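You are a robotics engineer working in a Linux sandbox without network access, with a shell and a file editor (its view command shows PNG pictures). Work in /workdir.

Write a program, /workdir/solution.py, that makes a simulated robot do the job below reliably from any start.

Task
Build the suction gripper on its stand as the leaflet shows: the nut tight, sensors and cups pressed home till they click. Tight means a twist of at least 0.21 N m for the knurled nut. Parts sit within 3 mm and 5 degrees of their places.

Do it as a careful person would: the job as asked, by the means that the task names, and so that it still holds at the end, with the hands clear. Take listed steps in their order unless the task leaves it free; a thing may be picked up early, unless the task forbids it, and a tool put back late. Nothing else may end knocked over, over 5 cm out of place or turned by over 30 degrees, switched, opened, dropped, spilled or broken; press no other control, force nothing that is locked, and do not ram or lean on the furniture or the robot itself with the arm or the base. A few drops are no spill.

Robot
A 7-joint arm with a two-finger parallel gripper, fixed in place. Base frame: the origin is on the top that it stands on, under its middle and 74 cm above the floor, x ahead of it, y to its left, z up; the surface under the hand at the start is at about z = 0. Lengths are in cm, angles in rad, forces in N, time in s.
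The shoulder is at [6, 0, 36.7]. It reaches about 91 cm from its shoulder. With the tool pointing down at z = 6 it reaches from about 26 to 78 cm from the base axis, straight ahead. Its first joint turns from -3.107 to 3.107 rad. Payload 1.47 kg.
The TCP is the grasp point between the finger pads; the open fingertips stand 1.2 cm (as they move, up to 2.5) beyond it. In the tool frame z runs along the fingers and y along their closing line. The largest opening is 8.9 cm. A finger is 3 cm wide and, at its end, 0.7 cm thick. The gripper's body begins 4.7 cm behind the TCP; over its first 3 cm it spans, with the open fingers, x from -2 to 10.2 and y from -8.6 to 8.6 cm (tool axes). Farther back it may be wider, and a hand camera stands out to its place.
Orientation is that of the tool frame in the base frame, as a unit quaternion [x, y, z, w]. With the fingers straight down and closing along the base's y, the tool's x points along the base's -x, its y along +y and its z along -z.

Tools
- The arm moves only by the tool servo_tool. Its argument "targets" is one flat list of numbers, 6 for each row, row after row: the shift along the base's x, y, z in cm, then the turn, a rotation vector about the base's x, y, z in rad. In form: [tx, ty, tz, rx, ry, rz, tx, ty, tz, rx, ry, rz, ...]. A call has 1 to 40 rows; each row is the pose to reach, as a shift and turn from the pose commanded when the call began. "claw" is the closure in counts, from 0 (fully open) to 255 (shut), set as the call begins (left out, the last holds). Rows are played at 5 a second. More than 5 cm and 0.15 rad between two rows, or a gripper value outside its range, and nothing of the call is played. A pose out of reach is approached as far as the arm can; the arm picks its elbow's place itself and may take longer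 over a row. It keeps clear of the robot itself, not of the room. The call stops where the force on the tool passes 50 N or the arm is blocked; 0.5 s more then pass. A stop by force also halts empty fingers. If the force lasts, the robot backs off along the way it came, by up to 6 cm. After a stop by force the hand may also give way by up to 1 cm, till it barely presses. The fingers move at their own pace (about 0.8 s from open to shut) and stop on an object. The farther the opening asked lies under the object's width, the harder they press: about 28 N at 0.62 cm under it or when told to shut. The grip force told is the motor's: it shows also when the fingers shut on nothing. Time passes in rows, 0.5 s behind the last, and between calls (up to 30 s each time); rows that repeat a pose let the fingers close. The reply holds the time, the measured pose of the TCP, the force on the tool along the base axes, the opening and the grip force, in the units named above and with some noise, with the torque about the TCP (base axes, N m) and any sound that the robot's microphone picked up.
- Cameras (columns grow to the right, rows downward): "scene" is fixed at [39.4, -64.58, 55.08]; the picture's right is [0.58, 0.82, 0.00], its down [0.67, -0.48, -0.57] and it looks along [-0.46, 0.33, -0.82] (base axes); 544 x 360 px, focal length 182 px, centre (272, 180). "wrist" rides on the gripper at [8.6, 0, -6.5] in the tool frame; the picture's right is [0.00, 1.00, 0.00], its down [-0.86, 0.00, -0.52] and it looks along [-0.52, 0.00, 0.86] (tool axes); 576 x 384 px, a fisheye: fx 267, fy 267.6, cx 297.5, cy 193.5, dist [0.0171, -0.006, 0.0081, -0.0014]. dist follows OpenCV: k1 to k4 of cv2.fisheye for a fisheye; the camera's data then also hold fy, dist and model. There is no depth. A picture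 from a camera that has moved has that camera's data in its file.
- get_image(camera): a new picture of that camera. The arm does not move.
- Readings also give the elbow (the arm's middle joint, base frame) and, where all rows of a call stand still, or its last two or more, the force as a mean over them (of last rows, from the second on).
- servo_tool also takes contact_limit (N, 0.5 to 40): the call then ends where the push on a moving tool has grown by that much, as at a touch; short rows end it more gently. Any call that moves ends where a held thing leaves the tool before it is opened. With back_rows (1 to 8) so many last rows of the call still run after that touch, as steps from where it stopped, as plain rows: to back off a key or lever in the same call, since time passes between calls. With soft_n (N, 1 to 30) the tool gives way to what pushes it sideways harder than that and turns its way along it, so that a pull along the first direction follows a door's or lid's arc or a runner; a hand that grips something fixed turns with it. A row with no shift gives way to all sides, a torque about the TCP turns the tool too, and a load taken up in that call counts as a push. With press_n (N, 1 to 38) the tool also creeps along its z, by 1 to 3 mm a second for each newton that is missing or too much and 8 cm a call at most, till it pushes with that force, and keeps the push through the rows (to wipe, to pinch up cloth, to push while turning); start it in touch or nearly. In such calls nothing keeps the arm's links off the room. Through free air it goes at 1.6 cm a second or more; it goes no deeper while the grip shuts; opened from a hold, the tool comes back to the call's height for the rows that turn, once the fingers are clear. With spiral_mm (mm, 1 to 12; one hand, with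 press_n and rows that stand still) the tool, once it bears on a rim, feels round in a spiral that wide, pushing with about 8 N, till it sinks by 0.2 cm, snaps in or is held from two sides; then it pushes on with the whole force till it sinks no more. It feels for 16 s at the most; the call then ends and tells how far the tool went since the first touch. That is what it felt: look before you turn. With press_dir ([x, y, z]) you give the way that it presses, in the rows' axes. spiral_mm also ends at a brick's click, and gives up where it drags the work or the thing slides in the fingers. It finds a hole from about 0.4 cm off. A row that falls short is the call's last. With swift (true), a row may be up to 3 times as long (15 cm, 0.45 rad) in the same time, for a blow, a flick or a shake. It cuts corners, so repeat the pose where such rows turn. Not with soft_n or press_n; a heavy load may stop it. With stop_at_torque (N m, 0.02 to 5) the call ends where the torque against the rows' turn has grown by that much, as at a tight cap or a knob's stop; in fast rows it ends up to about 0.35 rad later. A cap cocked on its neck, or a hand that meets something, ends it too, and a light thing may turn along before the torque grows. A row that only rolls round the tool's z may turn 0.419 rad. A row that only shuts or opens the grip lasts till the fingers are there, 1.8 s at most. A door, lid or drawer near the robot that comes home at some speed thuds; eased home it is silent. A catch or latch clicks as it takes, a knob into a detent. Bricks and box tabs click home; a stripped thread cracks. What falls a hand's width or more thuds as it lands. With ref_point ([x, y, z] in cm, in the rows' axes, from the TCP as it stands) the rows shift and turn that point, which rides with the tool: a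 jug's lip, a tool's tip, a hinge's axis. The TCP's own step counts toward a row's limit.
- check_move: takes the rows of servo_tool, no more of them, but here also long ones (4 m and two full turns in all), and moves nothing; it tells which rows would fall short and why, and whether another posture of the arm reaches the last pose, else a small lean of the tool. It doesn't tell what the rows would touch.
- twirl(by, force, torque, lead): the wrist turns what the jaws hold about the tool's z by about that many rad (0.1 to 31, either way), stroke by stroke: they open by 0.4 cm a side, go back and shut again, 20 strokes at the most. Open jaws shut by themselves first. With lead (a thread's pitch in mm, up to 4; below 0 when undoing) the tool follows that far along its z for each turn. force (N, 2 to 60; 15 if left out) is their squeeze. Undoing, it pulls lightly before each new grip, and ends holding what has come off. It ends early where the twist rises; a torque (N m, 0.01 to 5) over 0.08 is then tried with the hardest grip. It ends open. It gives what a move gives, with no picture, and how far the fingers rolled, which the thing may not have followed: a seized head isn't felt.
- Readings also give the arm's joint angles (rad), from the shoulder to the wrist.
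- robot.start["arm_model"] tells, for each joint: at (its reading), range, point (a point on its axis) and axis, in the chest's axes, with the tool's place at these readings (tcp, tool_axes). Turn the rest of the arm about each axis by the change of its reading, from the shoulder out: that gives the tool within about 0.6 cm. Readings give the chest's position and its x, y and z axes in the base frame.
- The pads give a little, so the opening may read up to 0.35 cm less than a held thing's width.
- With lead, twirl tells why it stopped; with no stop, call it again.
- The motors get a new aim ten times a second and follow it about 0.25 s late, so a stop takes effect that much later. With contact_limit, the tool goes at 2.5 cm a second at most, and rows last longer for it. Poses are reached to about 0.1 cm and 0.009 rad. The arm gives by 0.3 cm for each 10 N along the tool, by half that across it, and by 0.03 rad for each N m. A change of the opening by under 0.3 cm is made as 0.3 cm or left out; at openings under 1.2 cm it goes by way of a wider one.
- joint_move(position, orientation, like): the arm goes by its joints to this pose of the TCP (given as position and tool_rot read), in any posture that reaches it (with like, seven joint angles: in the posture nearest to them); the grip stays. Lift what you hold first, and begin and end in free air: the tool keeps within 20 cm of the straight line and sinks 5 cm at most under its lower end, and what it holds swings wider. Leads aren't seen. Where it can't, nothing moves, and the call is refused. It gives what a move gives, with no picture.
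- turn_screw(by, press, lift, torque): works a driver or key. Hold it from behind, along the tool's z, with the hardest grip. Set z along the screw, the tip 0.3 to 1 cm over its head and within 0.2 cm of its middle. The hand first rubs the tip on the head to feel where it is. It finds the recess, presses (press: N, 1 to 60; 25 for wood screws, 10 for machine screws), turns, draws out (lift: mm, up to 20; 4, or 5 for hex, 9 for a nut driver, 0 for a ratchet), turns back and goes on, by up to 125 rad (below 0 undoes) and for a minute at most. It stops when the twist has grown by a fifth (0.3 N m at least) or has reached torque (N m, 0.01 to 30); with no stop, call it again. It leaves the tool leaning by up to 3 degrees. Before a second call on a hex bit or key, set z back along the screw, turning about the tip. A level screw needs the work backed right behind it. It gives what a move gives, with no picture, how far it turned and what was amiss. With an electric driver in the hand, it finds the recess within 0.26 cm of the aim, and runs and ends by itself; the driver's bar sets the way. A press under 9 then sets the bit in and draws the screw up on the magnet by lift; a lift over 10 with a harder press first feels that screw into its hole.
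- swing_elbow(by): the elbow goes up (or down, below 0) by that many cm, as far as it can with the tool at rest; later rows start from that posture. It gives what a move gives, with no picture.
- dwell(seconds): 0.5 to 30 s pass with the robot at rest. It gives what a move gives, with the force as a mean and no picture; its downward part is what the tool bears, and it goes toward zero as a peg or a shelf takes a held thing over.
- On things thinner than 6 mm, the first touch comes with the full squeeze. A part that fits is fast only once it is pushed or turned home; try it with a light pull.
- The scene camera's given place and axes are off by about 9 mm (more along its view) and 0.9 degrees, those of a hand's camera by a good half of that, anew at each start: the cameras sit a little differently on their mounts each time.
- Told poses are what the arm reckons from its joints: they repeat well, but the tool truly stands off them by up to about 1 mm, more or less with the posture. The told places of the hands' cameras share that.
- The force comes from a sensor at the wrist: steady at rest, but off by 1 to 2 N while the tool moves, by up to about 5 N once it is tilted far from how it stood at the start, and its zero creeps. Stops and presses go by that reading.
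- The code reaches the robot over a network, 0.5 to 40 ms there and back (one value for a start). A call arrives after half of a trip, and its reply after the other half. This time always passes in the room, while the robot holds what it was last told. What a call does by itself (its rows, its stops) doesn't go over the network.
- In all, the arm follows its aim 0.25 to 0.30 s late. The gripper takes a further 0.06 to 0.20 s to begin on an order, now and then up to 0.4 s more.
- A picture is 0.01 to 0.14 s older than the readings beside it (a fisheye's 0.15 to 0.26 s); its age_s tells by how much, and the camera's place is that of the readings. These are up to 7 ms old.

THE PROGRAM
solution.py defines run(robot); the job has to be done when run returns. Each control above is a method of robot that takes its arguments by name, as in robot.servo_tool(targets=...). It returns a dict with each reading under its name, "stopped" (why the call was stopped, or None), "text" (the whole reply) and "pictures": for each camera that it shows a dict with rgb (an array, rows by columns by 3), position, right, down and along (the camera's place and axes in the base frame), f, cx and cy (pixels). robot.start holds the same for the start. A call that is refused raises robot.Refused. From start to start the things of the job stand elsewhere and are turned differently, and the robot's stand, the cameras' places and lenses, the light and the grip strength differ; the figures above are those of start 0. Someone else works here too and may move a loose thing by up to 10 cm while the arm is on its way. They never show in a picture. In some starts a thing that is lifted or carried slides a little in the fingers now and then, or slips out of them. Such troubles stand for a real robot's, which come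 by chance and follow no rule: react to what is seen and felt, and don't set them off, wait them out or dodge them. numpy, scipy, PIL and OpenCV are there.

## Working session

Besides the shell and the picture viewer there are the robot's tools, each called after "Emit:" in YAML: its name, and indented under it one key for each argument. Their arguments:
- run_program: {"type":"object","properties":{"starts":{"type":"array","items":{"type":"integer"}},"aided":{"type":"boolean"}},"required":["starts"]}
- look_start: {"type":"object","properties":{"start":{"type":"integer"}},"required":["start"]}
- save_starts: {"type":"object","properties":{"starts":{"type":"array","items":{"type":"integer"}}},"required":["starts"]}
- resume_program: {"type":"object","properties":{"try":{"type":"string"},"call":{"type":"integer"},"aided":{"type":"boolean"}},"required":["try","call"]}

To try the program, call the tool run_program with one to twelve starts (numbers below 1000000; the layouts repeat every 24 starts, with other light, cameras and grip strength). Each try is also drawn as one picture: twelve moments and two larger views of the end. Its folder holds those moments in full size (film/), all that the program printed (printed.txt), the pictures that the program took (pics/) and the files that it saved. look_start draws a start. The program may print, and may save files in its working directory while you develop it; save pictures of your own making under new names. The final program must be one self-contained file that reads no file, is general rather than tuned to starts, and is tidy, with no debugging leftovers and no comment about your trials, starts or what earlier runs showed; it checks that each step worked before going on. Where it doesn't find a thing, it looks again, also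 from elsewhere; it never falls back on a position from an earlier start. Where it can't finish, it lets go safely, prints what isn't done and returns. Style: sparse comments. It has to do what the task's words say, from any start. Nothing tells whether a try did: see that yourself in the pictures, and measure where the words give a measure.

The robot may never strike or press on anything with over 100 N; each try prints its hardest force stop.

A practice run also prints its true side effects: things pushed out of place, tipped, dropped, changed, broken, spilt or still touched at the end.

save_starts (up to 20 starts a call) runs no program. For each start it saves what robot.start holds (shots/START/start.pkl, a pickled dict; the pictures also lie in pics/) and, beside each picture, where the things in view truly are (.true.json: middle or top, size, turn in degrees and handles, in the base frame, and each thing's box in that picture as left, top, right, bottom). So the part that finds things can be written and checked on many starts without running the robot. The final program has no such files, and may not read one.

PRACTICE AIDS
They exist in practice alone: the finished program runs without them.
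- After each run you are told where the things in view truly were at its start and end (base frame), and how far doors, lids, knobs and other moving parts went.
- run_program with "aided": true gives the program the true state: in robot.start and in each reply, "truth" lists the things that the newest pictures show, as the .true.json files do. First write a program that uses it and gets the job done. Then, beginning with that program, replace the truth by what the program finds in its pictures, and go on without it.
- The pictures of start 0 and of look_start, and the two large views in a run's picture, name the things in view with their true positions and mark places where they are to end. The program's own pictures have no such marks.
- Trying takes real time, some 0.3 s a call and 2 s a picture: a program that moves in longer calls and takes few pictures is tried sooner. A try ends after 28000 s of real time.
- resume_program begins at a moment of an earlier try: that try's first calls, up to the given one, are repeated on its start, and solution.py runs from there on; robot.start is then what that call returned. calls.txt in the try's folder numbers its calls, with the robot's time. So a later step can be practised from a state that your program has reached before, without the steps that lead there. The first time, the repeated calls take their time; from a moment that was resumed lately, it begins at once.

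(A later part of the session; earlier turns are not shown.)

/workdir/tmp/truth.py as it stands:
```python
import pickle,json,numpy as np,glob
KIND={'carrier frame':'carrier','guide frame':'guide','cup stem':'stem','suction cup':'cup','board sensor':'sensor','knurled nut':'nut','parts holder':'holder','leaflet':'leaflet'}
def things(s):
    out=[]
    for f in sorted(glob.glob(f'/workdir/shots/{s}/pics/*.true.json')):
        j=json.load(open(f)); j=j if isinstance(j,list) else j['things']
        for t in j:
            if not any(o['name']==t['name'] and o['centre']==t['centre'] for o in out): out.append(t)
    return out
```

```bash
cd /workdir && cat src/40_world.py src/50_arm.py
```

```text
# ---------------------------------------------------------------- the work place

COUNTS = {'carrier': 1, 'guide': 1, 'stem': 4, 'sensor': 2, 'cup': 4, 'nut': 1}
FRAMES = ('carrier', 'guide')
# The least share of its outline that must show for a part to count as seen.
PLAIN = {'carrier': 0.35, 'guide': 0.35, 'stem': 0.3, 'sensor': 0.38, 'cup': 0.45, 'nut': 0.38}
LINK_RADIUS = 6.0


class World:
    """What is known of the table and the things on it."""

    def __init__(self):
        self.plinth = Body('plinth', np.eye(4))
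        self.stand = self.holder = self.leaflet = self.table = self.bare = None
        self.walls, self.loose, self.ghosts, self.planned, self.mounted = [], [], [], [], {}

    @property
    def things(self):
        return [b for b in (self.plinth, self.stand, self.holder, self.leaflet) if b] + self.parts

    @property
    def parts(self):
        return [*self.mounted.values(), *self.loose]

    def lacking(self, kind):
        return COUNTS[kind] - sum(b.kind == kind for b in self.parts)

    def floor(self, P, below):
        """The height of the highest surface, up to below, that a part at each point would rest on."""
        flat, top = P.reshape(-1, 3) * (1, 1, 0), np.zeros(P.size // 3)
        for body in self.things:
            if body.kind in ('stand', 'holder', *FRAMES) and tilt(body) < 0.1:
                wide = body.shape.half[:, 0] > 1.15
                for z in set((body.shape.mid + body.shape.half)[wide, 2] + body.T[2, 3]):
                    i, d = body.near(flat + (z - 0.15) * Z, 0)
                    i = i[(d.min(1) < 0) & (z < below)]
                    top[i] = np.maximum(top[i], z)
        return top.reshape(P.shape[:-1])

    def find_bounds(self, views):
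        """The leaflet, the bare table, and walls at its back and far end."""
        frame = self.stand.T
        self.leaflet = find_leaflet(frame, views)
        self.table = Map(frame, (-70, 80), (-60, 50), 1.0, views)
        bare = cv2.morphologyEx(np.uint8(self.table.layer(SOLID, 0, 1) < 0.35), cv2.MORPH_OPEN, np.ones((3, 3)))
        labels = ndimage.label(bare)[0]
        self.bare = labels == np.bincount(labels[labels > 0], minlength=1).argmax()
        x, y = self.table.x[self.bare], self.table.y[self.bare]
        self.extent = min(x.min(), -45), max(x.max(), 45), min(y.min(), -25), max(y.max(), 27)
        self.walls = [Body('wall', frame @ pose(self.extent[1] * X)),
                      Body('wall', frame @ pose(self.extent[3] * Y, np.pi / 2 * Z))]

    def find_frames(self, views):
        grid = Map(self.stand.T, self.extent[:2], self.extent[2:], 0.5, views, self.things)
        if not self.holder:
            holder = find_flat('holder', grid, LIGHT, HOLDER_TOP, self.things)
            self.holder = holder if holder and merit(holder) > 0.3 else None
        for kind, tone, z in (('guide', SCARLET, 0.8), ('carrier', LIGHT, 1.0)):
            if self.lacking(kind):
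                frame = find_flat(kind, grid, tone, z, self.things, 4)
                if frame and merit(frame) > PLAIN[kind]:
                    self.loose.append(frame)

    def find_small(self, views, below=2.0):
        """Finds the small parts that are lacking, on surfaces up to a height."""
        x0, x1, y0, y1 = np.add(self.extent, (4, -4, 2, -4)) if below < 3 else (-9, 9, -8, 8)
        cover = [b for b in self.things if b.kind not in LOOKS] if below < 3 else ()
        grid = Map(self.stand.T, (x0, x1), (y0, y1), 0.3, views, cover)
        floor = self.floor(grid.points, below)
        card = apply(inv(self.leaflet.T), grid.points)
        allowed = (abs(card[..., 0]) > 22) | (card[..., 1] < -0.4)
        for kind in filter(self.lacking, LOOKS):
            seeds = []
            for tone, pattern, z in clues(kind):
                peaks = [T[:3, 3] for _, T in grid.peaks(grid.layer(tone, floor + z), pattern, 2.5, [0], 30, 1.5, allowed)]
                peaks = [at + self.floor(at, below) * Z for at in peaks]
                seeds += enumerate(at for at in peaks if self.is_free(at + z * Z, 0.5))
            found, tried = [], []
            for _, at in sorted(seeds, key=lambda seed: seed[0]):
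                if all(np.linalg.norm(at - p) > 1.2 for p in tried) and len(tried) < self.lacking(kind) + 9:
                    tried.append(at)
                    part = best_rest(kind, at, views, self.things)
                    self.tried = getattr(self, 'tried', []) + [part]  # DEBUG
                    if self.fits(part):
                        found = self.distinct(found + [part])
                    if sum(self.trust(b) > PLAIN[kind] + 0.14 for b in found) >= self.lacking(kind):
                        break
            for part in found:
                if self.lacking(kind) and self.trust(part) > PLAIN[kind]:
                    self.loose.append(part)

    def has_left(self, body, views):
        """Whether the views plainly show that a thing is not at its place."""
        check = fit(Body(body.kind, body.T), nearest_views(views, body.centre, 4),
                    [b for b in self.things if b is not body], (0.2, 0.2, 0.02, 0, 0, 0.01), (3, 2))
        return check.seen > 45 and check.score < 0.2

    def confirms(self, part, views, afresh=False):
        """Fits a part to new views, if need be in any way that it can rest there; tells whether they show it."""
        others = [b for b in self.things if b is not part]
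        spin = 0.1 if part.kind not in LOOKS or np.sin(tilt(part)) > 0.1 else 0
        found = fit(Body(part.kind, part.T), views, others, (0.5, 0.5, 0.02, 0, 0, spin))
        if afresh and part.kind in LOOKS and merit(found) < PLAIN[part.kind] + 0.25:
            at = mark(part) * (1, 1, 0)
            found = max(found, best_rest(part.kind, at + self.floor(at, part.centre[2]) * Z, views, others), key=merit)
        part.score, part.seen = found.score, found.seen
        if merit(found) > PLAIN[part.kind] + 0.12 * (not afresh):
            part.T = found.T
            return True
        return False

    def update(self, views):
        """Forgets what the views show to have left, and finds what is lacking."""
        def stays(body):
            near = nearest_views(views, body.centre, 4)
            return not near or self.confirms(body, near) or body.seen < 45

        if self.holder and self.has_left(self.holder, views):
            self.holder = None
        self.loose = list(filter(stays, self.loose))
        if not any(b.kind == 'guide' for b in self.mounted.values()):
            self.mounted = {step: b for step, b in self.mounted.items() if b.kind != 'stem' or not self.has_left(b, views)}
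        self.find_frames(views)
        self.find_small(views)
        if any(map(self.lacking, LOOKS)):
            self.find_small(views, 11)

    def distinct(self, parts):
        best = []
        for part in sorted(parts, key=self.trust, reverse=True):
            if all(np.linalg.norm(mark(part) - mark(b)) > 1.4 for b in best):
                best.append(part)
        return best

    def fits(self, part):
        """Whether a part could lie there: in nothing else, and borne by something."""
        skin = apply(part.T, part.shape.skin)
        gap = min(skin[:, 2].min(), *(b.gap(skin) for b in self.things if b is not part))
        return -0.3 < gap < 0.4 and (part in self.loose or self.is_free(mark(part), 0.3))

    def trust(self, part):
        """Less where little of it shows, or where a closer look has found none before."""
        doubts = sum(b.kind == part.kind and np.linalg.norm(b.centre - part.centre) < 1.5 for b in self.ghosts)
        return part.score * part.seen / (part.seen + 30) - 0.15 * doubts

    def is_free(self, point, margin):
        return min(b.gap(point[None]) for b in self.things) > margin

    def is_bare(self, at, view, held):
        """Checks a place on the table, and strikes it off where something has been put there."""
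        P = at + np.vstack([ring(r) for r in np.arange(0.5, 8 if held.kind in FRAMES else 4, 0.5)])
        uv = view.project(P)[None]
        seen = view.inside(uv) * view.sample(view.unhidden([held]), uv)
        if (seen * view.sample(view.tones[SOLID], uv)).sum() < 12 + 0.05 * seen.sum():
            return True
        self.bare &= np.linalg.norm(self.table.points - at, axis=2) > 6
        return False

    def free_spots(self, part, count=4):
        """Places on the bare table, in easy reach and far from other things."""
        P = self.table.points.reshape(-1, 3)
        room = ndimage.distance_transform_edt(self.bare).ravel()
        for body in self.loose:
            if body is not part:
                i, d = body.near(P + 0.5 * Z, 10)
                room[i] = np.minimum(room[i], d.min(1))
        reach = np.linalg.norm((P - SHOULDER)[:, :2], axis=1)
        to_stand = np.linalg.norm(P - self.stand.T[:3, 3], axis=1)
        need = 7 if part.kind in FRAMES else 2.5
        value = (np.minimum(room - need, 5) - 0.4 * np.maximum(abs(reach - 50) - 5, 0) - 0.02 * to_stand
                 - 0.5 * np.maximum(17 + need - to_stand, 0) - 0.5 * np.maximum(self.table.y.ravel() - 3, 0))
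        value[room < need + 1] = -99
        spots = []
        while len(spots) < count and value.max() > -99:
            spots.append(P[value.argmax()] * (1, 1, 0))
            value[np.linalg.norm(P - spots[-1], axis=1) < 7] = -99
        return spots

    def clearance(self, tool, width, links=(), load=None, skip=()):
        """The least gap, up to 2.5, of the hand, the arm's links and a carried part from all else.

        Heights are known better than places, so what lies beneath counts as farther."""
        hand = Body('hand', tool, hand_shape(round(width, 1)))
        skin = apply(tool, hand.shape.skin)
        gap = min(2.5, (skin[:, 2] * np.where(hand.shape.skin[:, 2] > -3, 6, 0.7)).min())
        carried = None if load is None else apply(load.T, load.shape.skin) + 0.5 * Z
        for body in (b for b in self.things + self.walls + self.planned if b not in skip):
            if body.kind not in COUNTS:
                gap = min(gap, body.gap(skin + 0.3 * Z), 9 if load is None else body.gap(carried))
            elif np.linalg.norm(body.centre - tool[:3, 3]) < 40:
                points = apply(body.T, body.shape.skin)
                gap = min(gap, hand.gap(points - 0.3 * Z * (body.kind in FRAMES)),
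                          9 if load is None else load.gap(points - 0.5 * Z * (body.kind in FRAMES)))
            if len(links) and body is not self.plinth:
                gap = min(gap, body.gap(links, LINK_RADIUS + 2.5) - LINK_RADIUS, links[:, 2].min() - LINK_RADIUS)
        return gap


# ---------------------------------------------------------------- the arm

SHOULDER = np.array([6, 0, 36.7])
CAMERA = np.array([8.6, 0, -6.5])
OPEN = 8.89
CRUISE = 7.0


class Mishap(Exception):
    """A step did not go as planned; where is the place to look at first."""

    def __init__(self, text, where=None):
        super().__init__(text)
        self.where = where


def pitched(at, turn, pitch=0.0):
    """The tool pointing down with its camera toward the heading turn, then swung toward that side by pitch."""
    return pose(at, turn * Z) @ pose(turn=-pitch * Y) @ pose(turn=np.pi * X)


def azimuth(point):
    return heading(point[:3] - SHOULDER)


class Chain:
    """The arm's kinematics, with the elbow kept up."""

    def __init__(self, start):
        model, axes = start['arm_model'], np.array(start['chest axes'])
        chest = from_axes(start['chest position'], axes[0], axes[2])
        self.at, self.range = np.array(model['at']), np.array(model['range'])
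        self.points, self.axes = apply(chest, model['point']), unit(np.array(model['axis']) @ chest[:3, :3].T)
        self.home = chest @ from_axes(model['tcp'], model['tool_axes'][0], model['tool_axes'][2])

    def forward(self, q):
        T, points, axes = np.eye(4), [], []
        for point, axis, turn in zip(self.points, self.axes, q - self.at):
            points.append(apply(T, point))
            axes.append(T[:3, :3] @ axis)
            step = pose(turn=turn * axis)
            step[:3, 3] = point - step[:3, :3] @ point
            T = T @ step
        return T @ self.home, np.array(points), np.array(axes)

    def links(self, q):
        """Points along the forearm and the wrist."""
        tool, points, _ = self.forward(q)
        return np.vstack([np.linspace(points[3], points[4], 5), apply(tool, -24 * Z)])

    def inverse(self, goal, seed=None):
        """Joint angles for a pose, or None where it is out of easy reach."""
        wrist = apply(goal, -24.7 * Z)
        if not 14 < np.linalg.norm(wrist - SHOULDER) < 72:
            return None
        if seed is None:
            a = azimuth(wrist)
            found = [self.inverse(goal, [a, 0.3, 0, 1.9, 0, bend, wrap(a - heading(goal[:3, 0]))]) for bend in (0.9, -0.5)]
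            return min((q for q in found if q is not None), key=lambda q: abs(q[4]), default=None)
        q, free = np.array(seed, float), [0, 1, 3, 4, 5, 6]
        for _ in range(25):
            tool, points, axes = self.forward(q)
            error = np.r_[goal[:3, 3] - tool[:3, 3], 30 * cv2.Rodrigues(goal[:3, :3] @ tool[:3, :3].T)[0].ravel()]
            if np.linalg.norm(error) < 0.1:
                q[6] = wrap(q[6])
                inside = (q > self.range[:, 0] + 0.04).all() and (q < self.range[:, 1] - 0.04).all()
                easy = abs(q[6]) < 2.6 and abs(q[4]) < 2.0 and np.linalg.norm(points[4] - SHOULDER) < 63.8
                return q if inside and easy else None
            J = np.vstack([np.cross(axes, tool[:3, 3] - points).T, 30 * axes.T])[:, free]
            step = np.linalg.solve(J.T @ J + 2 * np.eye(6), J.T @ error)
            q[free] += step * min(1, 0.5 / abs(step).max())
        return None


class Arm:
    """Moves the hand and keeps track of what it holds."""

    def __init__(self, robot, world):
        self.robot, self.world, self.chain = robot, world, Chain(robot.start)
        self.mount, self.gains = np.eye(4), white_balance(robot.start['pictures']['wrist'])
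        self.held = self.hold = None
        self.clicks = 0
        self.note(robot.start)

    def note(self, reply):
        self.tool = pose(reply['position'], Rotation.from_quat(reply['tool_rot']).as_rotvec())
        self.width, self.q = reply['width'], np.array(reply['joint angles'])
        self.force, self.stopped = np.array(reply['ft_force']), reply['stopped']
        self.clicks += any(line.startswith('heard') and ('snap' in line or 'click' in line)
                           for line in reply['text'].splitlines())
        debug_reply(self, reply)  # DEBUG
        if self.held:
            self.held.T = self.tool @ self.hold
            if self.width < 0.4 or 'left the tool' in (self.stopped or ''):
                part, self.held = self.held, None
                raise Mishap(f'the {part.kind} slipped out', part.centre)

    def look(self):
        return View(self.robot.get_image(camera='wrist')['pictures']['wrist'], self.tool, self.width, self.mount,
                    self.gains)

    def shift(self, by, turn=(0, 0, 0), step=3.0, rest=0, **options):
        count = int(np.ceil(max(np.linalg.norm(by) / step, np.linalg.norm(turn) / 0.12, 1)))
        count = min(count, 40 - rest)
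        rows = np.outer(np.minimum(np.arange(1, count + rest + 1) / count, 1), np.r_[by, turn])
        self.note(self.robot.servo_tool(targets=rows.ravel().tolist(), **options))

    def line(self, goal, **options):
        self.shift(goal[:3, 3] - self.tool[:3, 3], turn_between(self.tool, goal), **options)

    def off(self, goal):
        return np.linalg.norm(goal[:3, 3] - self.tool[:3, 3]) + 10 * np.linalg.norm(turn_between(self.tool, goal))

    def set_width(self, width):
        self.shift(0 * Z, claw=int(np.clip(round((OPEN - width) / OPEN * 255), 0, 255)))

    def gap(self, tool, q=None, width=None):
        load = self.held and Body(self.held.kind, tool @ self.hold)
        links = () if q is None else self.chain.links(q)
        return self.world.clearance(tool, width or self.width, links, load, [self.held])

    def lowest(self, tool):
        points = hand_shape(round(self.width, 1)).skin
        if self.held:
            points = np.vstack([points, apply(self.hold, self.held.shape.skin)])
        return apply(tool, points)[:, 2].min()

    def raised(self, tool, q, level):
        """The pose lifted till its lowest point is at a level, and moved toward easy reach where need be."""
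        rise = level - self.lowest(tool)
        if rise < 0.2:
            return tool, q
        out = (tool[:3, 3] - SHOULDER) * (1, 1, 0)
        for slide in (0, 3, 6, 10):
            T = shifted(tool, rise * Z + unit(out) * slide * np.sign(45 - np.linalg.norm(out)))
            found = self.chain.inverse(T, q)
            if found is not None:
                return T, found
        return tool, q

    def route(self, goal, q):
        """The lowest clear way: up, across by the joints, and down."""
        routes = []
        for level in (0, 9, 12, 16, 20, 25, 30):
            (a, qa), (b, qb) = self.raised(self.tool, self.q, level), self.raised(goal, q, level)
            count = int(abs(qb - qa) @ (30, 30, 20, 20, 10, 10, 5)) + 2
            gaps = [self.gap(shifted(T, f * (U - T)[:3, 3])) + 1 for T, U in ((self.tool, a), (goal, b))
                    for f in (0.25, 0.5, 0.75) if T is not U]
            for between in np.linspace(qa, qb, count)[1:-1]:
                T = self.chain.forward(between)[0]
                gaps.append(min(self.gap(T, between), self.lowest(T) - CRUISE + 2.5))
                if gaps[-1] < 0.3:
                    break
            routes.append((min(gaps, default=2.5), a, b, qb))
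            if routes[-1][0] > 1.5:
                break
        best = max(routes, key=lambda r: r[0])
        if best[0] < 0.3:
            raise Mishap('there is no clear way')
        return best[1:]

    def travel(self, goal):
        q = self.chain.inverse(goal)
        if q is None:
            raise Mishap('a place is out of reach')
        a, b, qb = self.route(goal, q)
        if self.off(a) > 0.3:
            self.line(a)
        self.swing(b, qb)
        self.line(goal, rest=2)
        if self.off(goal) > 0.6:
            raise Mishap('the arm did not get there')

    def swing(self, goal, q):
        try:
            self.note(self.robot.joint_move(position=goal[:3, 3].tolist(), like=q.tolist(),
                                            orientation=Rotation.from_matrix(goal[:3, :3]).as_quat().tolist()))
        except self.robot.Refused:
            say('   refused', self.q.round(2), q.round(2))  # DEBUG
            for between in np.linspace(self.q, q, int(abs(q - self.q).sum() / 0.4) + 2)[1:]:
                self.line(self.chain.forward(between)[0])
                if self.stopped:
                    break
        say('   swing miss', (self.q - q).round(2)) if abs(self.q - q).max() > 0.15 else 0  # DEBUG
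        if self.stopped:
            raise Mishap('the arm was stopped on its way')

    def creep(self, goal, limit=4.0, step=0.5, tries=3):
        """Goes straight to a pose till it touches; tells how far short of it the hand ends."""
        for _ in range(tries):
            self.line(goal, step=step, contact_limit=limit)
            if not self.stopped or self.off(goal) < 0.35:
                break
        return np.linalg.norm(goal[:3, 3] - self.tool[:3, 3])

    def look_at(self, point, distance, turn=0.0, pitches=(0.35, 0.0, 0.7)):
        """A list of one picture of a point, from that far and turned about as asked; empty where it can't."""
        ray = np.array([-np.sin(0.35), 0, np.cos(0.35)])
        for back, aside, pitch in itertools.product((0, 5), (0, 0.7, -0.7, 1.4, -1.4, 2.2, -2.2), pitches):
            T = pitched(point, azimuth(point) + turn + aside, pitch) @ pose(-CAMERA - (distance + back) * ray)
            q = self.chain.inverse(T)
            if q is not None and self.gap(T, q) > 2 and self.lowest(T) > CRUISE:
                try:
                    self.travel(T)
                    return [self.look()]
                except Mishap as trouble:
                    say('   look_at', trouble)  # DEBUG
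                    if self.stopped:
                        raise
        return []
```

```bash
cd /workdir && cat src/60_plan.py src/x_debug.py; cat tmp/t.py tmp/det.py tmp/lg.sh; ls runs tmp
```

```text
# ---------------------------------------------------------------- grasps

# Where each part may be held: the point, its width there, how far the fingertips reach past it, and the cost.
GRIPS = {'stem': [((0, 0, 4.4), 0.78, 1.1, 0), ((0, 0, 1.62), 1.56, 0.7, 0.6)],
         'sensor': [((0, 0, 3.0), 1.38, 0.9, 0), ((0, 0, 2.3), 1.38, 0.75, 0.3)],
         'cup': [((0, 0, 1.65), 2.58, 1.4, 0), ((0, 0, 1.2), 2.58, 1.0, 0.3)],
         'nut': [((0, 0, 1.0), 2.72, 0.7, 0), ((0, 0, 0.75), 2.72, 0.7, 0.3)]}
GRIPS.update({kind: [((0, 0, z), 3.58, z - 0.12, 0)] + [((x, y, z), 2.36, z - 0.12, 1) for x, y in CORNERS]
              for kind, z in (('carrier', 0.7), ('guide', 0.6))})
# The lean and the drop from which each part still settles upright.
STEADY = {'stem': (0, 0.1), 'sensor': (0, 0.15), 'cup': (0.3, 0.4), 'nut': (0.3, 0.4)}


@dataclass
class Grasp:
    tool: np.ndarray
    width: float
    point: np.ndarray
    cost: float
    opening: float = 0.0
    way: list = None
    place: np.ndarray = None


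def lean_in_hand(tool, part):
    """The angle by which the part's axis leans from the tool's back toward its camera."""
    return np.arctan2(part.axis @ tool[:3, 0], -part.axis @ tool[:3, 2])


def pinched(part, tool, width):
    """The width of all that would come between the pads."""
    P = apply(inv(tool) @ part.T, part.shape.skin)
    between = (abs(P[:, 0]) < 1.65) & (P[:, 2] < tip_depth(width) + 0.1)
    return width if part.kind in FRAMES else max(width, 2 * abs(P[between, 1]).max(initial=0))


def closing_lines(part, point):
    R = part.T[:3, :3]
    if part.kind in FRAMES:
        return [s * R[:, 1 if point[0] == 0 else 0] for s in (1, -1)]
    level = unit(np.cross(Z, part.axis if tilt(part) > 0.1 and tilt(part) < 3.04 else part.centre - SHOULDER))
    level = unit(level - (level @ part.axis) * part.axis)
    lines = [pose(turn=a * part.axis)[:3, :3] @ level for a in np.arange(24) * np.pi / 12]
    return [y for y in lines if abs(y[2]) < 0.3]


class Planner:
    def __init__(self, world, chain):
        self.world, self.chain = world, chain

    def grasps(self, part, straight=False):
        """All ways to hold a part, or those along its axis, that keep the fingertips off what it rests on."""
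        floor = apply(part.T, part.shape.skin)[:, 2].min()
        for local, width, depth, cost in GRIPS[part.kind][:1 if straight else None]:
            point = apply(part.T, local)
            for y in closing_lines(part, local):
                down = unit(y[2] * y - Z)
                turns = [] if straight else [t / 10 for t in range(-7, 13) if t or tilt(part) > 0.1]
                downs = [np.cos(t) * down + np.sin(t) * np.cross(y, down) for t in turns]
                for z in downs + [-part.axis] * bool(tilt(part) < 0.7):
                    x = np.cross(y, z)
                    turned = abs(wrap(heading(x) - azimuth(point)))
                    effort = cost + 2 * abs(y[2]) + angle(z, -Z) * (1 + 0.7 * abs(np.sin(turned))) + 0.15 * turned
                    for aside in (0, 0.3, 0.6, 0.9, 1.2) if abs(x[2]) > 0.15 else (0, 0.45, -0.45, 0.9, -0.9):
                        room = point[2] - floor - 0.12 - (1.52 - aside) * abs(x[2]) - abs(y[2]) * (width / 2 + 1.4)
                        past = min(depth, room / -z[2])
                        if past > (0.4 if straight else 0.27):
                            at = point + np.copysign(1, x[2]) * aside * x + (past - tip_depth(width)) * z
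                            hold = min(past / min(depth, 0.8), (1.52 - abs(aside)) / 0.8, 1)
                            yield Grasp(from_axes(at, x, z), width, point, effort + 2 * (1 - hold) + 0.4 * abs(aside))

    def ways(self, tool, rise):
        """Ways from a pose up to free air: straight, or first out from under something."""
        yield 0, [tool, shifted(tool, rise * Z)]
        out = azimuth(tool[:, 3]) + np.pi * (np.linalg.norm((tool[:3, 3] - SHOULDER)[:2]) > 45)
        for length, lift, turn in itertools.product((4, 9), (2.8, 0.8), (0, 0.8, -0.8, 1.6, -1.6, 3.1)):
            side = length * np.array([np.cos(out + turn), np.sin(out + turn), 0])
            yield 0.5, [tool] + [shifted(tool, d) for d in (lift * Z, lift * Z + side, rise * Z + side)]

    def free_way(self, part, tool, opening, width):
        """A way along which the open hand and the hand with the part both pass, with its cost; or None."""
        world, hold, skin = self.world, inv(tool) @ part.T, apply(part.T, part.shape.skin)

        def grazes(T):
            return Body('hand', T, hand_shape(round(opening, 1))).gap(skin) < 0.15

        gap = 0 if grazes(tool) else world.clearance(tool, opening, skip=[part])
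        q = self.chain.inverse(tool) if gap >= 0.25 else None
        if q is None or world.clearance(tool, width, self.chain.links(q), skip=[part]) < 0.2:
            return None
        for cost, way in self.ways(tool, max(CRUISE + 0.3 - min(skin[:, 2].min(), tool[2, 3] - 2.5), 5)):
            least = gap
            for a, b in zip(way, way[1:]):
                for d in np.linspace(0 * Z, (b - a)[:3, 3], int(np.linalg.norm((b - a)[:3, 3])) + 2)[1:]:
                    if least >= 0.25:
                        T = shifted(a, d)
                        least = 0 if grazes(T) else min(
                            least, world.clearance(T, opening, skip=[part]),
                            world.clearance(T, width, (), Body(part.kind, T @ hold), [part]) + 0.2)
            if least >= 0.25 and all(self.chain.inverse(T, q) is not None for T in way[1:]):
                return cost + 2 * max(0.85 - least, 0) + 0.5 * max(abs(q[6]) - 1.8, 0) + 0.4 * abs(q[4]), way
        return None

    def cheapest(self, part, options):
        """The best of pairs of a grasp and the pitch at which to set the part down (None to keep it)."""
        best, places = None, {}
        for cost, grasp, pitch in sorted(options, key=lambda option: option[0]):
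            if best and cost > best.cost - 0.05:
                break
            width = pinched(part, grasp.tool, grasp.width)
            cost += 1.5 * (width > grasp.width + 0.1)
            for more, slack in ((0, 1.5), (0.5, 0.8)):
                found = self.free_way(part, grasp.tool, width + slack, grasp.width)
                if found and (not best or cost + more + found[0] < best.cost):
                    place = None if pitch is None else self.place(part, grasp, pitch, places)
                    if pitch is None or place is not None:
                        best = Grasp(grasp.tool, grasp.width, grasp.point, cost + more + found[0], width + slack, found[1],
                                     place)
                if found:
                    break
        return best

    def set_down(self, part, hold, width, at, turn, pitch):
        """The tool's pose that brings a held part's middle over a point of the table, and the part's drop from it."""
        tool = pitched(0 * Z, turn, pitch)
        low = apply(tool @ hold, part.shape.skin)[:, 2].min()
        skin = hand_shape(round(width, 1)).skin
        drop = max(0, low - (apply(tool, skin)[:, 2] - np.where(skin[:, 2] > -3, 0.12, 0.8)).min())
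        return shifted(tool, at - (*apply(tool @ hold, part.shape.centre)[:2], low - drop)), drop

    def place(self, part, grasp, pitch, cache):
        hold = inv(grasp.tool) @ part.T
        if 'spots' not in cache:
            cache['spots'] = self.world.free_spots(part)
        for at, turn in itertools.product(cache['spots'], (0, 0.6, -0.6, 1.57, -1.57)):
            tool, drop = self.set_down(part, hold, grasp.width, at, azimuth(at) + turn, pitch)
            q = self.chain.inverse(tool)
            if q is not None and self.chain.inverse(shifted(tool, 7.5 * Z), q) is not None and self.world.clearance(
                    tool, grasp.width + 1.5, self.chain.links(q), Body(part.kind, tool @ hold), [part]) > 0.45:
                return tool
        return None

    def direct(self, part):
        """A grasp along the part's axis, from which it can be mounted."""
        return self.cheapest(part, [(g.cost, g, None) for g in self.grasps(part, True)])

    def aside(self, part):
        """A grasp and a place that bring the part into the open, and as near to upright as one move can."""
        grasps, now = list(self.grasps(part)), tilt(part)
        steady, fall = STEADY.get(part.kind, (0, 0.25))
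        aims = [({0, steady}, fall)] + [((1.6, 1.8), 0.9)] * bool(now > 2.2) + [((now,), 0.4)] * bool(now > 0.7)
        for leans, most in aims:
            options = []
            for g, lean in itertools.product(grasps, {s * lean for lean in leans for s in (1, -1)}):
                pitch = wrap(lean_in_hand(g.tool, part) + lean)
                if -0.95 < pitch < 1.25:
                    drop = self.set_down(part, inv(g.tool) @ part.T, g.width, 0 * Z, 0, pitch)[1]
                    if drop < most:
                        options.append((g.cost + max(0.7 * pitch, -pitch) + 3 * drop + 4 * abs(lean), g, pitch))
            best = self.cheapest(part, options)
            if best:
                return best
        return None

    def over(self, part, hold, seat):
        """The tool's pose with the held part in its seat."""
        if part.kind in FRAMES:
            turns = (0, np.pi)
        else:
            seat = pose(seat[:3, 3])
            now = heading((seat @ inv(hold))[:3, 0])
            turns = heading(self.world.stand.T[:3, 0]) - now + np.array([0, 0.5, -0.5, 1.1, -1.1, 1.57, -1.57, 2.2, -2.2, 3.14])
        options = []
        for turn in turns:
            tool = seat @ pose(turn=turn * Z) @ inv(hold)
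            q = self.chain.inverse(tool)
            if q is not None:
                gap = self.world.clearance(shifted(tool, 0.5 * Z), GRIPS[part.kind][0][1] + 1.2, self.chain.links(q))
                options.append((0.1 * len(options) + max(abs(q[6]) - 1.5, 0) + 3 * max(0.5 - gap, 0), tool))
        if not options:
            raise Mishap(f'the seat of the {part.kind} is out of reach')
        return min(options, key=lambda option: option[0])[1]


import pickle, time
np.set_printoptions(suppress=True, linewidth=200)
LOG = open('log.txt', 'w') if __name__ != '__main__' and 'NOLOG' not in globals() else None
_print = print
NOTES = []
def say(*a):
    _print(*a, file=LOG, flush=True)
def print(*a):
    say('##', *a)
    NOTES.append(' '.join(map(str, a))) if LOG else 0
NAMES = {'carrier frame':'carrier','guide frame':'guide','cup stem':'stem','suction cup':'cup','board sensor':'sensor','knurled nut':'nut','parts holder':'holder','leaflet':'leaflet'}
def fmt(T): return f"{T[:3,3].round(2)} yaw {np.degrees(heading(T[:3,0])):.1f} tilt {np.degrees(angle(T[:3,2],Z)):.0f}"
class Spy:
    def __init__(s, robot):
        s.r, s.truth, s.seen, s.n, s.pics, s.t0, s.arm = robot, [], [], 0, 0, time.time(), None
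    def __getattr__(s, k):
        f = getattr(s.r, k)
        if k in ('start', 'Refused'): return f
        def call(**kw):
            o = f(**kw); s.n += 1
            if k == 'get_image':
                s.truth = o.get('truth', []); s.seen += s.truth; s.pics += 1
                pickle.dump((o['pictures']['wrist'], s.arm.tool, s.arm.width, s.arm.mount, s.arm.gains, s.truth), open(f'v{s.n}.pkl', 'wb'))
            return o
        return call
def debug_reply(arm, o):
    arm.robot.arm = arm
    skip = ('t:','position','tool_rot','ft_force','torque','width','grasp_force','joint angles','elbow','chest position','chest axes','truth','mean force','joints allow','stops so far','arm_model')
    extra = [l.replace("the force on the tool changed by as much as was asked; the commanded pose now lies on the row's line, as far along as the tool got", 'touch') for l in o['text'].split('\n') if not l.startswith(skip)]
    if extra and o['t'] > 0: say(f'     |{arm.robot.n}', o['t'], o['position'], 'F', o['ft_force'], 'w', o['width'], extra)
def truly(truth, part):
    c = [(np.linalg.norm(part.centre - t['centre']), k) for k, t in enumerate(truth) if NAMES.get(t['name']) == part.kind]
    if not c: return ''
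    t = truth[min(c)[1]]
    return f"err {(part.centre - t['centre']).round(1)} T{t['tilt']}" + (f" Y{t['yaw']}" if part.kind in FRAMES else '')
def debug_part(b, part, tag):
    say(f'   {tag}@{b.robot.n} {fmt(part.T)} score {part.score:.2f} {part.seen}', truly(b.robot.truth, part))
def debug_hold(b, firm, slid, best):
    H = inv(b.arm.tool); f = lambda p: f'{((H @ p.T) - b.arm.hold)[:3, 3].round(2)} {np.degrees(turn_between(b.arm.hold, H @ p.T)).round(1)} {p.score:.2f} {p.seen}'
    say(f'   hold@{b.robot.n} w {b.arm.width} firm', f(firm), 'slid', f(slid), truly(b.robot.truth, firm), 'SLID' if best is slid else '')
def debug_world(b, views):
    w = b.world
    say(f'world@{b.robot.n} stand', fmt(w.stand.T), 'mount', b.arm.mount[:3, 3].round(2), 'extent', np.round(w.extent), f'leaflet {w.leaflet.score:.2f}', 'lacking', [k for k in COUNTS if w.lacking(k)])
    for p in w.loose + [w.holder] * bool(w.holder): say('   ', p.kind, fmt(p.T), f'{p.score:.2f} {p.seen}', truly(b.robot.seen[::-1], p))
    pickle.dump(([(v.data, v.tool) for v in views], b.robot.seen, b.robot.start), open(f'survey{b.searches}.pkl', 'wb')); b.robot.seen = []
def debug_end(b):
    _print(' | '.join(NOTES)[-600:], f'[{b.robot.n} calls, {b.robot.pics} pictures, {time.time() - b.robot.t0:.0f} s, cpu {time.process_time():.0f}]')
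from det import *
for f in sys.argv[1:]:
    views,th=load(f);w=detect(views,th,False);start=pickle.load(open(f,'rb'))[2]
    pl=Planner(w,Chain(start))
    for p in w.loose:
        t=time.time();g=pl.direct(p);how='direct'
        if g is None: g=pl.aside(p);how='aside'
        print(p.kind,p.centre.round(1),round(np.degrees(tilt(p))),how,g and (round(g.cost,2),fmt(g.tool),g.opening,len(g.way),g.place is not None and fmt(g.place)),round(time.time()-t,1))
from dev import *
from truth import KIND
NOLOG=1;_p=print;exec(open('/workdir/src/x_debug.py').read());print=_p
def load(f):
    data,truth,start=pickle.load(open(f,'rb'));g=white_balance(start['pictures']['wrist'])
    th=[]
    for t in truth:
        if not any(o['name']==t['name'] and o['centre']==t['centre'] for o in th): th.append(t)
    return [View(d,T,8.9,np.eye(4),g) for d,T in data],th
def detect(views,th,verbose=True):
    t0=time.time();w=World();w.stand=find_stand(views[:2]);mount=calibrate([w.stand],views,w.things,np.eye(4));w.find_bounds(views);w.find_frames(views);t1=time.time()
    sc=0;mount=calibrate([w.stand,w.holder]+w.loose,views,w.things,mount);t2=time.time()
    w.find_small(views);t3=time.time()
    print('mount',mount[:3,3].round(2),round(sc,2),'times',round(t1-t0,1),round(t2-t1,1),round(t3-t2,1),'leaf',round(w.leaflet.score,2),'holder',round(w.holder.score,2))
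    used=set()
    for b in w.loose+[b for b in w.tried if b not in w.loose]:
        c=[(np.linalg.norm(b.centre-t['centre']),i) for i,t in enumerate(th) if KIND.get(t['name'])==b.kind];d,i=min(c) if c else (99,0)
        ok=b in w.loose and d<.5 and abs(np.degrees(tilt(b))-th[i]['tilt'])<20
        if b in w.loose: used.add(i)
        if verbose or (b in w.loose)!=(d<.5) or (b in w.loose and (not ok or b.score<.6)): print('  ','*' if b in w.loose else ' ',b.kind,b.centre.round(1),'tilt',round(np.degrees(tilt(b))),'score',round(b.score,2),b.seen,'peak',round(getattr(b,'peak',0),2),'err',round(d,2),th[i]['tilt'] if d<2 else '')
    for i,t in enumerate(th):
        if i not in used and KIND.get(t['name']) in COUNTS: print('   MISSED',t['name'],t['centre'],t['tilt'])
    L=[t for t in th if t['name']=='leaflet']
    if L: print('   leaflet',apply(inv(w.leaflet.T),L[0]['centre']).round(1),round(np.degrees(heading(w.leaflet.T[:3,0]))-L[0]['yaw'],1))
    return w
if __name__=='__main__':
    for f in sys.argv[2:]:
        print(f);detect(*load(f),verbose=sys.argv[1]=='v')
#!/bin/bash
# lg.sh run [from-pattern] [lines]
f=/workdir/runs/$1/log.txt
grep -v "^    [a-z]" $f | sed "s/'stopped in row [0-9]*: touch'/T/; s/  */ /g" | cut -c1-${W:-190} | if [ -n "$2" ]; then grep -m1 -B${B:-8} -A${3:-30} -- "$2"; else cat; fi
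runs:
002_start1
004_start3
005_start3
006_start7
007_start7
008_start7
009_start9
010_start9
011_start7
012_start7
013_start7
014_start7
015_start0
015_start1
016_start0
016_start1
017_start0
017_start1
017_start10
017_start11
017_start2
017_start3
017_start4
017_start5
017_start6
017_start7
017_start8
017_start9

tmp:
a.png
a.py
ba.py
bench.py
crops.py
det.py
dev.py
ed.py
holds.py
lg.sh
m_scene0.png
m_scene1.png
m_wrist0.png
m_wrist1.png
mont.py
o.png
o1.png
show.py
t.py
truth.py
u.py
```

```bash
cd /workdir/tmp && export OMP_NUM_THREADS=1 OPENBLAS_NUM_THREADS=1; cat dev.py | head -30; (timeout 550 python3 t.py ../runs/017_start8/survey0.pkl ../runs/017_start9/survey0.pkl > o8.txt 2>&1 &  timeout 550 python3 t.py ../runs/017_start6/survey0.pkl ../runs/017_start10/survey0.pkl > o6.txt 2>&1; wait); cat o8.txt o6.txt | cut -c1-220
```

```text
import sys,glob,pickle,json,time
sys.path.insert(0,'/workdir/tmp')
from u import mont,save
for _f in sorted(glob.glob('/workdir/src/[1-8]*.py')): exec(compile(open(_f).read(),_f,'exec'))
MOUNT0=from_axes([8.6,0,-6.5],[0,1,0],[-.518,0,.855])
def oldview(f,mount=None,width=8.9):
    c=pickle.load(open(f,'rb'))['pictures']['wrist'];T=from_axes(c['position'],c['right'],c['along'])
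    return View(c,T@inv(MOUNT0),width,mount)
def overlay(v,bodies,others=(),s=3,crop=None,gain=1.3):
    im=cv2.resize(np.clip(v.rgb*gain,0,255).astype(np.uint8),None,fx=s,fy=s,interpolation=cv2.INTER_CUBIC)
    for b in bodies:
        m=Match(v,b,list(others))
        if not len(m.P): continue
        m.search(2)
        for q,o,w in zip(v.project(apply(b.T,m.P)),m.offset,m.weight):
            q=(q+.5)*s-.5
            cv2.circle(im,(int(round(q[0])),int(round(q[1]))),1,(0,255,0) if abs(o)<.8 and w>.5 else (255,0,255),-1)
    if crop is not None:
        c,r=crop;q=(v.project(np.asarray(c,float))+.5)*s
        im=cv2.getRectSubPix(im,(2*r,2*r),(float(q[0]),float(q[1])))
    return im
def dims(items):
    """items: list of (body, views, others); joint LSQ over face offsets and per-body planar poses"""
    sh=items[0][0].shape;ns=len(sh.mid);nm=len(sh.marks);rows=[];rs=[];ws=[];nb=len(items)
    N=ns*6+nm*2+3*nb
    for k,(b,views,others) in enumerate(items):
      for m in matches([b],views,others):
        m.search(3);r=m.misses(b.T);P=m.P.copy();G=[]
        for a in np.eye(3):
            m.P=P+1e-3*a;G.append((m.misses(b.T)-r)/1e-3)
mount [-0.    0.01 -0.17] 0 times 2.7 1.2 6.9 leaf 0.9 holder 0.76
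   leaflet [ 0.  16.2 -2.6] 1.1
guide [10.3 33.7  0.5] 0 direct (np.float64(0.01), '[10.28 33.67  2.53] yaw 79.0 tilt 180', 5.08, 2, False) 0.0
carrier [30.4 21.2  1.2] 0 direct (np.float64(0.04), '[30.36 21.24  2.53] yaw 23.9 tilt 180', 5.08, 2, False) 0.0
stem [51.   0.4  3.2] 0 direct (np.float64(0.0), '[51.02  0.39  5.8 ] yaw 0.5 tilt 180', 2.2800000000000002, 2, False) 0.1
stem [43.1  3.6  3.2] 0 direct (np.float64(0.0), '[43.06  3.57  5.79] yaw 5.5 tilt 180', 2.2800000000000002, 2, False) 0.0
stem [54.9 26.9  3.1] 0 direct (np.float64(0.0), '[54.92 26.93  5.79] yaw 28.8 tilt 180', 2.2800000000000002, 2, False) 0.0
stem [86.6  8.2  3.1] 0 aside (np.float64(0.85), '[85.93  8.18  5.61] yaw 5.8 tilt 151', 2.2800000000000002, 2, '[59.31  0.38  5.61] yaw 0.4 tilt 151') 2.5
sensor [47.9  6.5  2. ] 0 direct (np.float64(0.0), '[47.93  6.52  4.61] yaw 8.8 tilt 180', 2.88, 2, False) 0.1
sensor [77.  28.9  2. ] 0 aside (np.float64(0.51), '[76.52 28.72  4.53] yaw 22.2 tilt 163', 2.88, 2, '[59.5   0.38  4.52] yaw 0.4 tilt 163') 1.7
cup [70.9 27.6  1.1] 180 aside (np.float64(10.6), '[71.03 26.97  2.97] yaw -82.0 tilt 163', 4.08, 2, '[59.98 -1.28  2.69] yaw 90.4 tilt 120') 1.8
cup [57.9 11.9  1.1] 0 direct (np.float64(0.0), '[57.94 11.9   2.74] yaw 12.9 tilt 180', 4.08, 2, False) 0.1
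cup [49.  25.   1.1] 0 direct (np.float64(0.04), '[49.03 24.98  2.73] yaw 15.1 tilt 180', 4.08, 2, False) 0.1
cup [81.6 11.6  2.7] 0 aside (np.float64(1.23), '[81.23 11.52  4.53] yaw 8.7 tilt 163', 4.08, 2, '[59.57  0.38  2.94] yaw 0.4 tilt 163') 7.3
nut [44.4 26.7  0.8] 0 direct (np.float64(0.04), '[44.43 26.67  2.77] yaw 19.8 tilt 180', 4.220000000000001, 2, False) 0.2
mount [0.35 0.43 0.59] 0 times 2.6 1.2 10.1 leaf 0.9 holder 0.55
   leaflet [ 0.  16.4 -2.9] 0.2
guide [-7.4 28.5  0.5] 0 aside (np.float64(1.51), '[-14.31  29.27   2.59] yaw 120.8 tilt 180', 3.86, 4, '[56.28  3.89  2.61] yaw -1.8 tilt 180') 0.7
carrier [13.1 30.3  1.2] 0 direct (np.float64(0.51), '[13.15 30.31  2.54] yaw 3.1 tilt 180', 5.08, 2, False) 0.2
stem [26.6 37.6  3.1] 0 direct (np.float64(0.04), '[26.57 37.64  5.78] yaw 46.3 tilt 180', 2.2800000000000002, 2, False) 0.1
stem [37.1 20.4  3.1] 0 direct (np.float64(0.0), '[37.06 20.39  5.78] yaw 33.3 tilt 180', 2.2800000000000002, 2, False) 0.1
stem [41.6 32.1  3.2] 0 direct (np.float64(0.0), '[41.57 32.08  5.79] yaw 42.0 tilt 180', 2.2800000000000002, 2, False) 0.1
stem [33.4 34.9  3.1] 0 direct (np.float64(0.0), '[33.35 34.94  5.78] yaw 51.9 tilt 180', 2.2800000000000002, 2, False) 0.1
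sensor [62.3 13.5  2. ] 0 direct (np.float64(0.0), '[62.31 13.45  4.6 ] yaw 13.4 tilt 180', 2.88, 2, False) 0.0
sensor [58.6 41.7  2. ] 0 direct (np.float64(0.08), '[58.62 41.75  4.62] yaw 8.4 tilt 180', 2.88, 2, False) 0.1
cup [50.5 11.7  1.1] 0 direct (np.float64(0.0), '[50.54 11.72  2.74] yaw 14.7 tilt 180', 4.08, 2, False) 0.0
cup [41.3 12.4  1.1] 0 direct (np.float64(0.0), '[41.33 12.42  2.73] yaw 19.4 tilt 180', 4.08, 2, False) 0.1
cup [42.9 25.8  1. ] 77 aside (np.float64(2.51), '[44.02 25.76  2.94] yaw -3.0 tilt 163', 4.08, 2, '[49.31  2.43  2.69] yaw 3.2 tilt 120') 0.4
cup [70.7 33.4  1.1] 0 aside (np.float64(0.17), '[70.64 33.38  2.78] yaw 27.3 tilt 174', 4.08, 2, '[50.8   2.52  2.75] yaw 3.2 tilt 174') 2.0
nut [63.4 29.8  2.4] 0 direct (np.float64(0.24), '[63.44 29.81  4.44] yaw 27.4 tilt 180', 4.220000000000001, 2, False) 0.3
mount [ 0.39 -0.15  0.78] 0 times 2.8 1.2 12.0 leaf 0.88 holder 0.62
   * carrier [20.1 16.7  1.2] tilt 0 score 0.6 726 peak 0 err 0.11 0
   * stem [45.8 34.1  3.2] tilt 0 score 0.57 339 peak 0 err 0.07 0
   * stem [78.4 29.2  3.2] tilt 0 score 0.5 335 peak 0 err 0.09 0
   leaflet [ 0.3 16.4 -2.9] -0.2
guide [ 1.4 27.6  0.5] 0 aside (np.float64(1.53), '[ 6.16 32.61  2.62] yaw 99.4 tilt 180', 3.86, 4, '[59.14 -5.97  2.61] yaw -0.5 tilt 180') 0.7
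carrier [20.1 16.7  1.2] 0 direct (np.float64(0.64), '[20.13 16.68  2.54] yaw -2.1 tilt 180', 5.08, 4, False) 0.3
stem [45.4  9.2  3.2] 0 direct (np.float64(0.0), '[45.35  9.23  5.82] yaw 13.2 tilt 180', 2.2800000000000002, 2, False) 0.1
stem [68.9  8.3  3.2] 0 direct (np.float64(0.0), '[68.86  8.26  5.81] yaw 7.5 tilt 180', 2.2800000000000002, 2, False) 0.0
stem [45.8 34.1  3.2] 0 direct (np.float64(0.0), '[45.76 34.14  5.79] yaw 40.7 tilt 180', 2.2800000000000002, 2, False) 0.1
stem [78.4 29.2  3.2] 0 aside (np.float64(0.51), '[78.04 29.03  5.73] yaw 21.9 tilt 163', 2.2800000000000002, 2, '[53.57  5.52  5.71] yaw 6.6 tilt 163') 1.7
sensor [45.  28.8  2. ] 0 direct (np.float64(0.05), '[44.95 28.76  4.62] yaw 36.4 tilt 180', 2.88, 2, False) 0.1
sensor [57.9 44.4  2. ] 0 direct (np.float64(0.52), '[58.29 44.67  4.62] yaw 40.5 tilt 180', 2.88, 2, False) 2.8
cup [63.2 10.7  1.1] 0 direct (np.float64(0.0), '[63.18 10.66  2.74] yaw 10.6 tilt 180', 4.08, 2, False) 0.1
cup [54.  15.   1.1] 0 direct (np.float64(0.16), '[53.98 15.05  2.75] yaw 77.4 tilt 180', 4.08, 2, False) 0.3
cup [41.4 17.2  1.1] 0 direct (np.float64(0.0), '[41.44 17.15  2.71] yaw 25.8 tilt 180', 4.08, 2, False) 0.1
cup [43.3 22.4  2.1] 0 direct (np.float64(0.56), '[43.34 22.36  3.72] yaw -14.1 tilt 180', 4.08, 2, False) 1.5
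nut [65.7 22.9  2.4] 0 direct (np.float64(0.35), '[65.65 22.95  4.44] yaw 21.0 tilt 180', 4.220000000000001, 2, False) 0.9
mount [0.26 0.26 0.85] 0 times 2.7 1.3 9.9 leaf 0.93 holder 0.77
   leaflet [-0.1 16.2 -2.6] 1.0
guide [21.8 18.   0.5] 0 direct (np.float64(1.45), '[21.76 17.99  2.55] yaw 108.6 tilt 180', 4.38, 2, False) 0.3
carrier [34.  -5.6  1.2] 0 direct (np.float64(0.23), '[34.01 -5.6   2.51] yaw 76.6 tilt 180', 5.08, 2, False) 0.0
stem [ 46.4 -21.1   3.1] 0 direct (np.float64(0.0), '[ 46.4  -21.07   5.77] yaw -27.5 tilt 180', 2.2800000000000002, 2, False) 0.0
stem [ 69.1 -11.    3.1] 0 direct (np.float64(0.0), '[ 69.09 -10.98   5.76] yaw -9.9 tilt 180', 2.2800000000000002, 2, False) 0.0
stem [53.   1.9  3.1] 0 direct (np.float64(0.0), '[53.    1.95  5.77] yaw 2.4 tilt 180', 2.2800000000000002, 2, False) 0.0
stem [ 77.6 -36.6   3.1] 0 aside (np.float64(0.85), '[ 77.03 -36.26   5.59] yaw -27.0 tilt 151', 2.2800000000000002, 2, '[ 42.36 -29.02   5.61] yaw -38.6 tilt 151') 2.4
sensor [ 51.6 -39.1   2. ] 0 direct (np.float64(0.0), '[ 51.62 -39.11   4.59] yaw -40.6 tilt 180', 2.88, 2, False) 0.0
sensor [ 82.2 -19.4   1.9] 0 aside (np.float64(0.68), '[ 81.59 -19.23   4.45] yaw -14.3 tilt 157', 2.88, 2, '[ 42.39 -29.04   4.47] yaw -38.6 tilt 157') 2.1
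cup [ 51.7 -29.3   1.1] 0 direct (np.float64(0.0), '[ 51.66 -29.29   2.72] yaw -32.7 tilt 180', 4.08, 2, False) 0.0
cup [66.5 -7.   1.1] 0 direct (np.float64(0.2), '[66.46 -7.03  2.7 ] yaw -81.6 tilt 180', 4.08, 2, False) 0.3
cup [ 65.5 -24.8   2.7] 0 direct (np.float64(0.47), '[ 65.47 -24.81   4.29] yaw -22.6 tilt 180', 4.08, 2, False) 1.4
cup [ 57.6 -10.1   2.1] 0 direct (np.float64(0.65), '[ 58.01 -10.33   3.72] yaw -26.1 tilt 180', 4.08, 2, False) 0.5
nut [ 75.  -31.4   0.7] 0 aside (np.float64(1.91), '[ 75.31 -31.64   2.95] yaw -39.5 tilt 163', 4.220000000000001, 2, '[ 43.14 -29.64   2.97] yaw -38.6 tilt 163') 7.2
```

Emit:
run_program:
  starts: [4,8]
  aided: true

```text
start 4: the program ran to its end; ended at 2054 s after 1295 calls; force stops 1, the hardest at 50 N; side effects: none; picture: runs/018_start4/film.png
truly, at the start (base frame, cm): carrier frame middle [28.8, 26.2, 1.2], turned -59.0 degrees; guide frame middle [7.9, 26.6, 0.5], turned 18.0 degrees; cup stem middle [76.7, 32.4, 3.2], turned -65.0 degrees; cup stem middle [69.6, -1.3, 3.2], turned -118.0 degrees; cup stem middle [70.3, 3.5, 3.2], turned 102.0 degrees; cup stem middle [45.9, 30.3, 3.2], turned 168.0 degrees; suction cup middle [50.5, 15.9, 1.1], turned 79.0 degrees; suction cup middle [46.2, 8.6, 1.1], turned 53.0 degrees; suction cup middle [65.4, 9.0, 1.1], turned 83.0 degrees; board sensor middle [60.9, 33.1, 2.0], turned -4.0 degrees; board sensor middle [70.5, 34.1, 2.0], turned -153.0 degrees; knurled nut middle [66.3, 16.0, 2.4], turned 11.0 degrees
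truly, at the end (base frame, cm): carrier frame middle [48.0, 21.5, 7.4], turned 179.0 degrees; guide frame middle [48.1, 21.5, 8.9], turned 178.0 degrees; cup stem middle [53.6, 25.6, 9.4], turned 148.0 degrees; cup stem middle [53.4, 17.2, 9.4], turned -102.0 degrees; cup stem middle [42.6, 25.8, 9.4], turned 101.0 degrees; cup stem middle [42.4, 17.4, 9.4], turned -35.0 degrees; suction cup middle [46.5, -0.9, 1.1], turned -9.0 degrees; suction cup middle [46.2, 8.6, 1.1], turned 53.0 degrees; suction cup middle [80.8, 23.0, 1.1], turned 67.0 degrees; suction cup middle [65.4, 9.0, 1.1], turned 83.0 degrees; board sensor middle [51.0, 15.8, 1.3], turned -7.0 degrees; board sensor middle [56.1, 3.6, 2.0], turned 173.0 degrees; knurled nut middle [48.0, 21.5, 10.1], turned -152.0 degrees; parts holder middle [68.8, 19.8, 0.8], turned -1.0 degrees
way; trying again | the stem slipped out; trying again | the stem slipped out; trying again | the grip on the nut failed; trying again | the sensor does not click; trying again | the sensor slipped out; trying again | the sensor does not click; trying again | the sensor does not click; trying again | the sensor does not click; trying again | the sensor does not click; trying again | the sensor does not click; trying again | the sensor does not click; trying again | the sensor does not click; trying again | Giving up: the sensor does not click. | Not mounted: sensor, sensor, cup, cup, cup, cup. [1295 calls, 270 pictures, 2589 s, cpu 274]

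start 8: the program ran to its end; ended at 907 s after 536 calls; force stops 0; side effects: none; picture: runs/018_start8/film.png
truly, at the start (base frame, cm): carrier frame middle [30.4, 21.4, 1.2], turned 24.0 degrees; guide frame middle [10.3, 33.8, 0.5], turned -101.0 degrees; cup stem middle [43.1, 3.7, 3.2], turned -172.0 degrees; cup stem middle [51.1, 0.5, 3.2], turned -85.0 degrees; cup stem middle [86.6, 8.3, 3.2], turned -113.0 degrees; cup stem middle [55.0, 27.0, 3.2], turned -133.0 degrees; suction cup middle [81.7, 11.7, 2.7], turned -64.0 degrees; suction cup middle [58.0, 12.0, 1.1], turned 90.0 degrees; suction cup middle [49.1, 25.1, 1.1], turned -103.0 degrees; suction cup middle [71.0, 27.7, 1.1], turned -58.0 degrees; board sensor middle [77.0, 29.0, 2.0], turned 65.0 degrees; board sensor middle [48.0, 6.6, 2.0], turned 42.0 degrees; knurled nut middle [44.5, 26.8, 0.8], turned 75.0 degrees
truly, at the end (base frame, cm): carrier frame middle [48.0, 16.5, 7.4], turned 0.0 degrees; guide frame middle [48.0, 16.5, 9.1], turned 180.0 degrees; cup stem middle [42.5, 12.4, 9.4], turned -178.0 degrees; cup stem middle [53.5, 12.3, 9.4], turned -84.0 degrees; cup stem middle [42.6, 20.8, 9.4], turned -162.0 degrees; suction cup middle [53.6, 20.7, 12.9], turned -74.0 degrees; suction cup middle [42.6, 20.8, 12.9], turned 77.0 degrees; suction cup middle [42.5, 12.4, 12.9], turned -118.0 degrees; suction cup middle [53.5, 12.3, 12.9], turned 166.0 degrees; board sensor middle [53.5, 16.5, 10.4], turned 43.0 degrees; board sensor middle [42.5, 16.6, 10.4], turned 34.0 degrees; knurled nut middle [48.0, 16.5, 10.1], turned 4.0 degrees; leaflet middle [50.4, 42.5, 13.3], turned -1.0 degrees; parts holder middle [72.1, 15.5, 0.8], turned -4.0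 degrees
the cup is not where it was; trying again | The gripper is built. [535 calls, 100 pictures, 1170 s, cpu 63]
```

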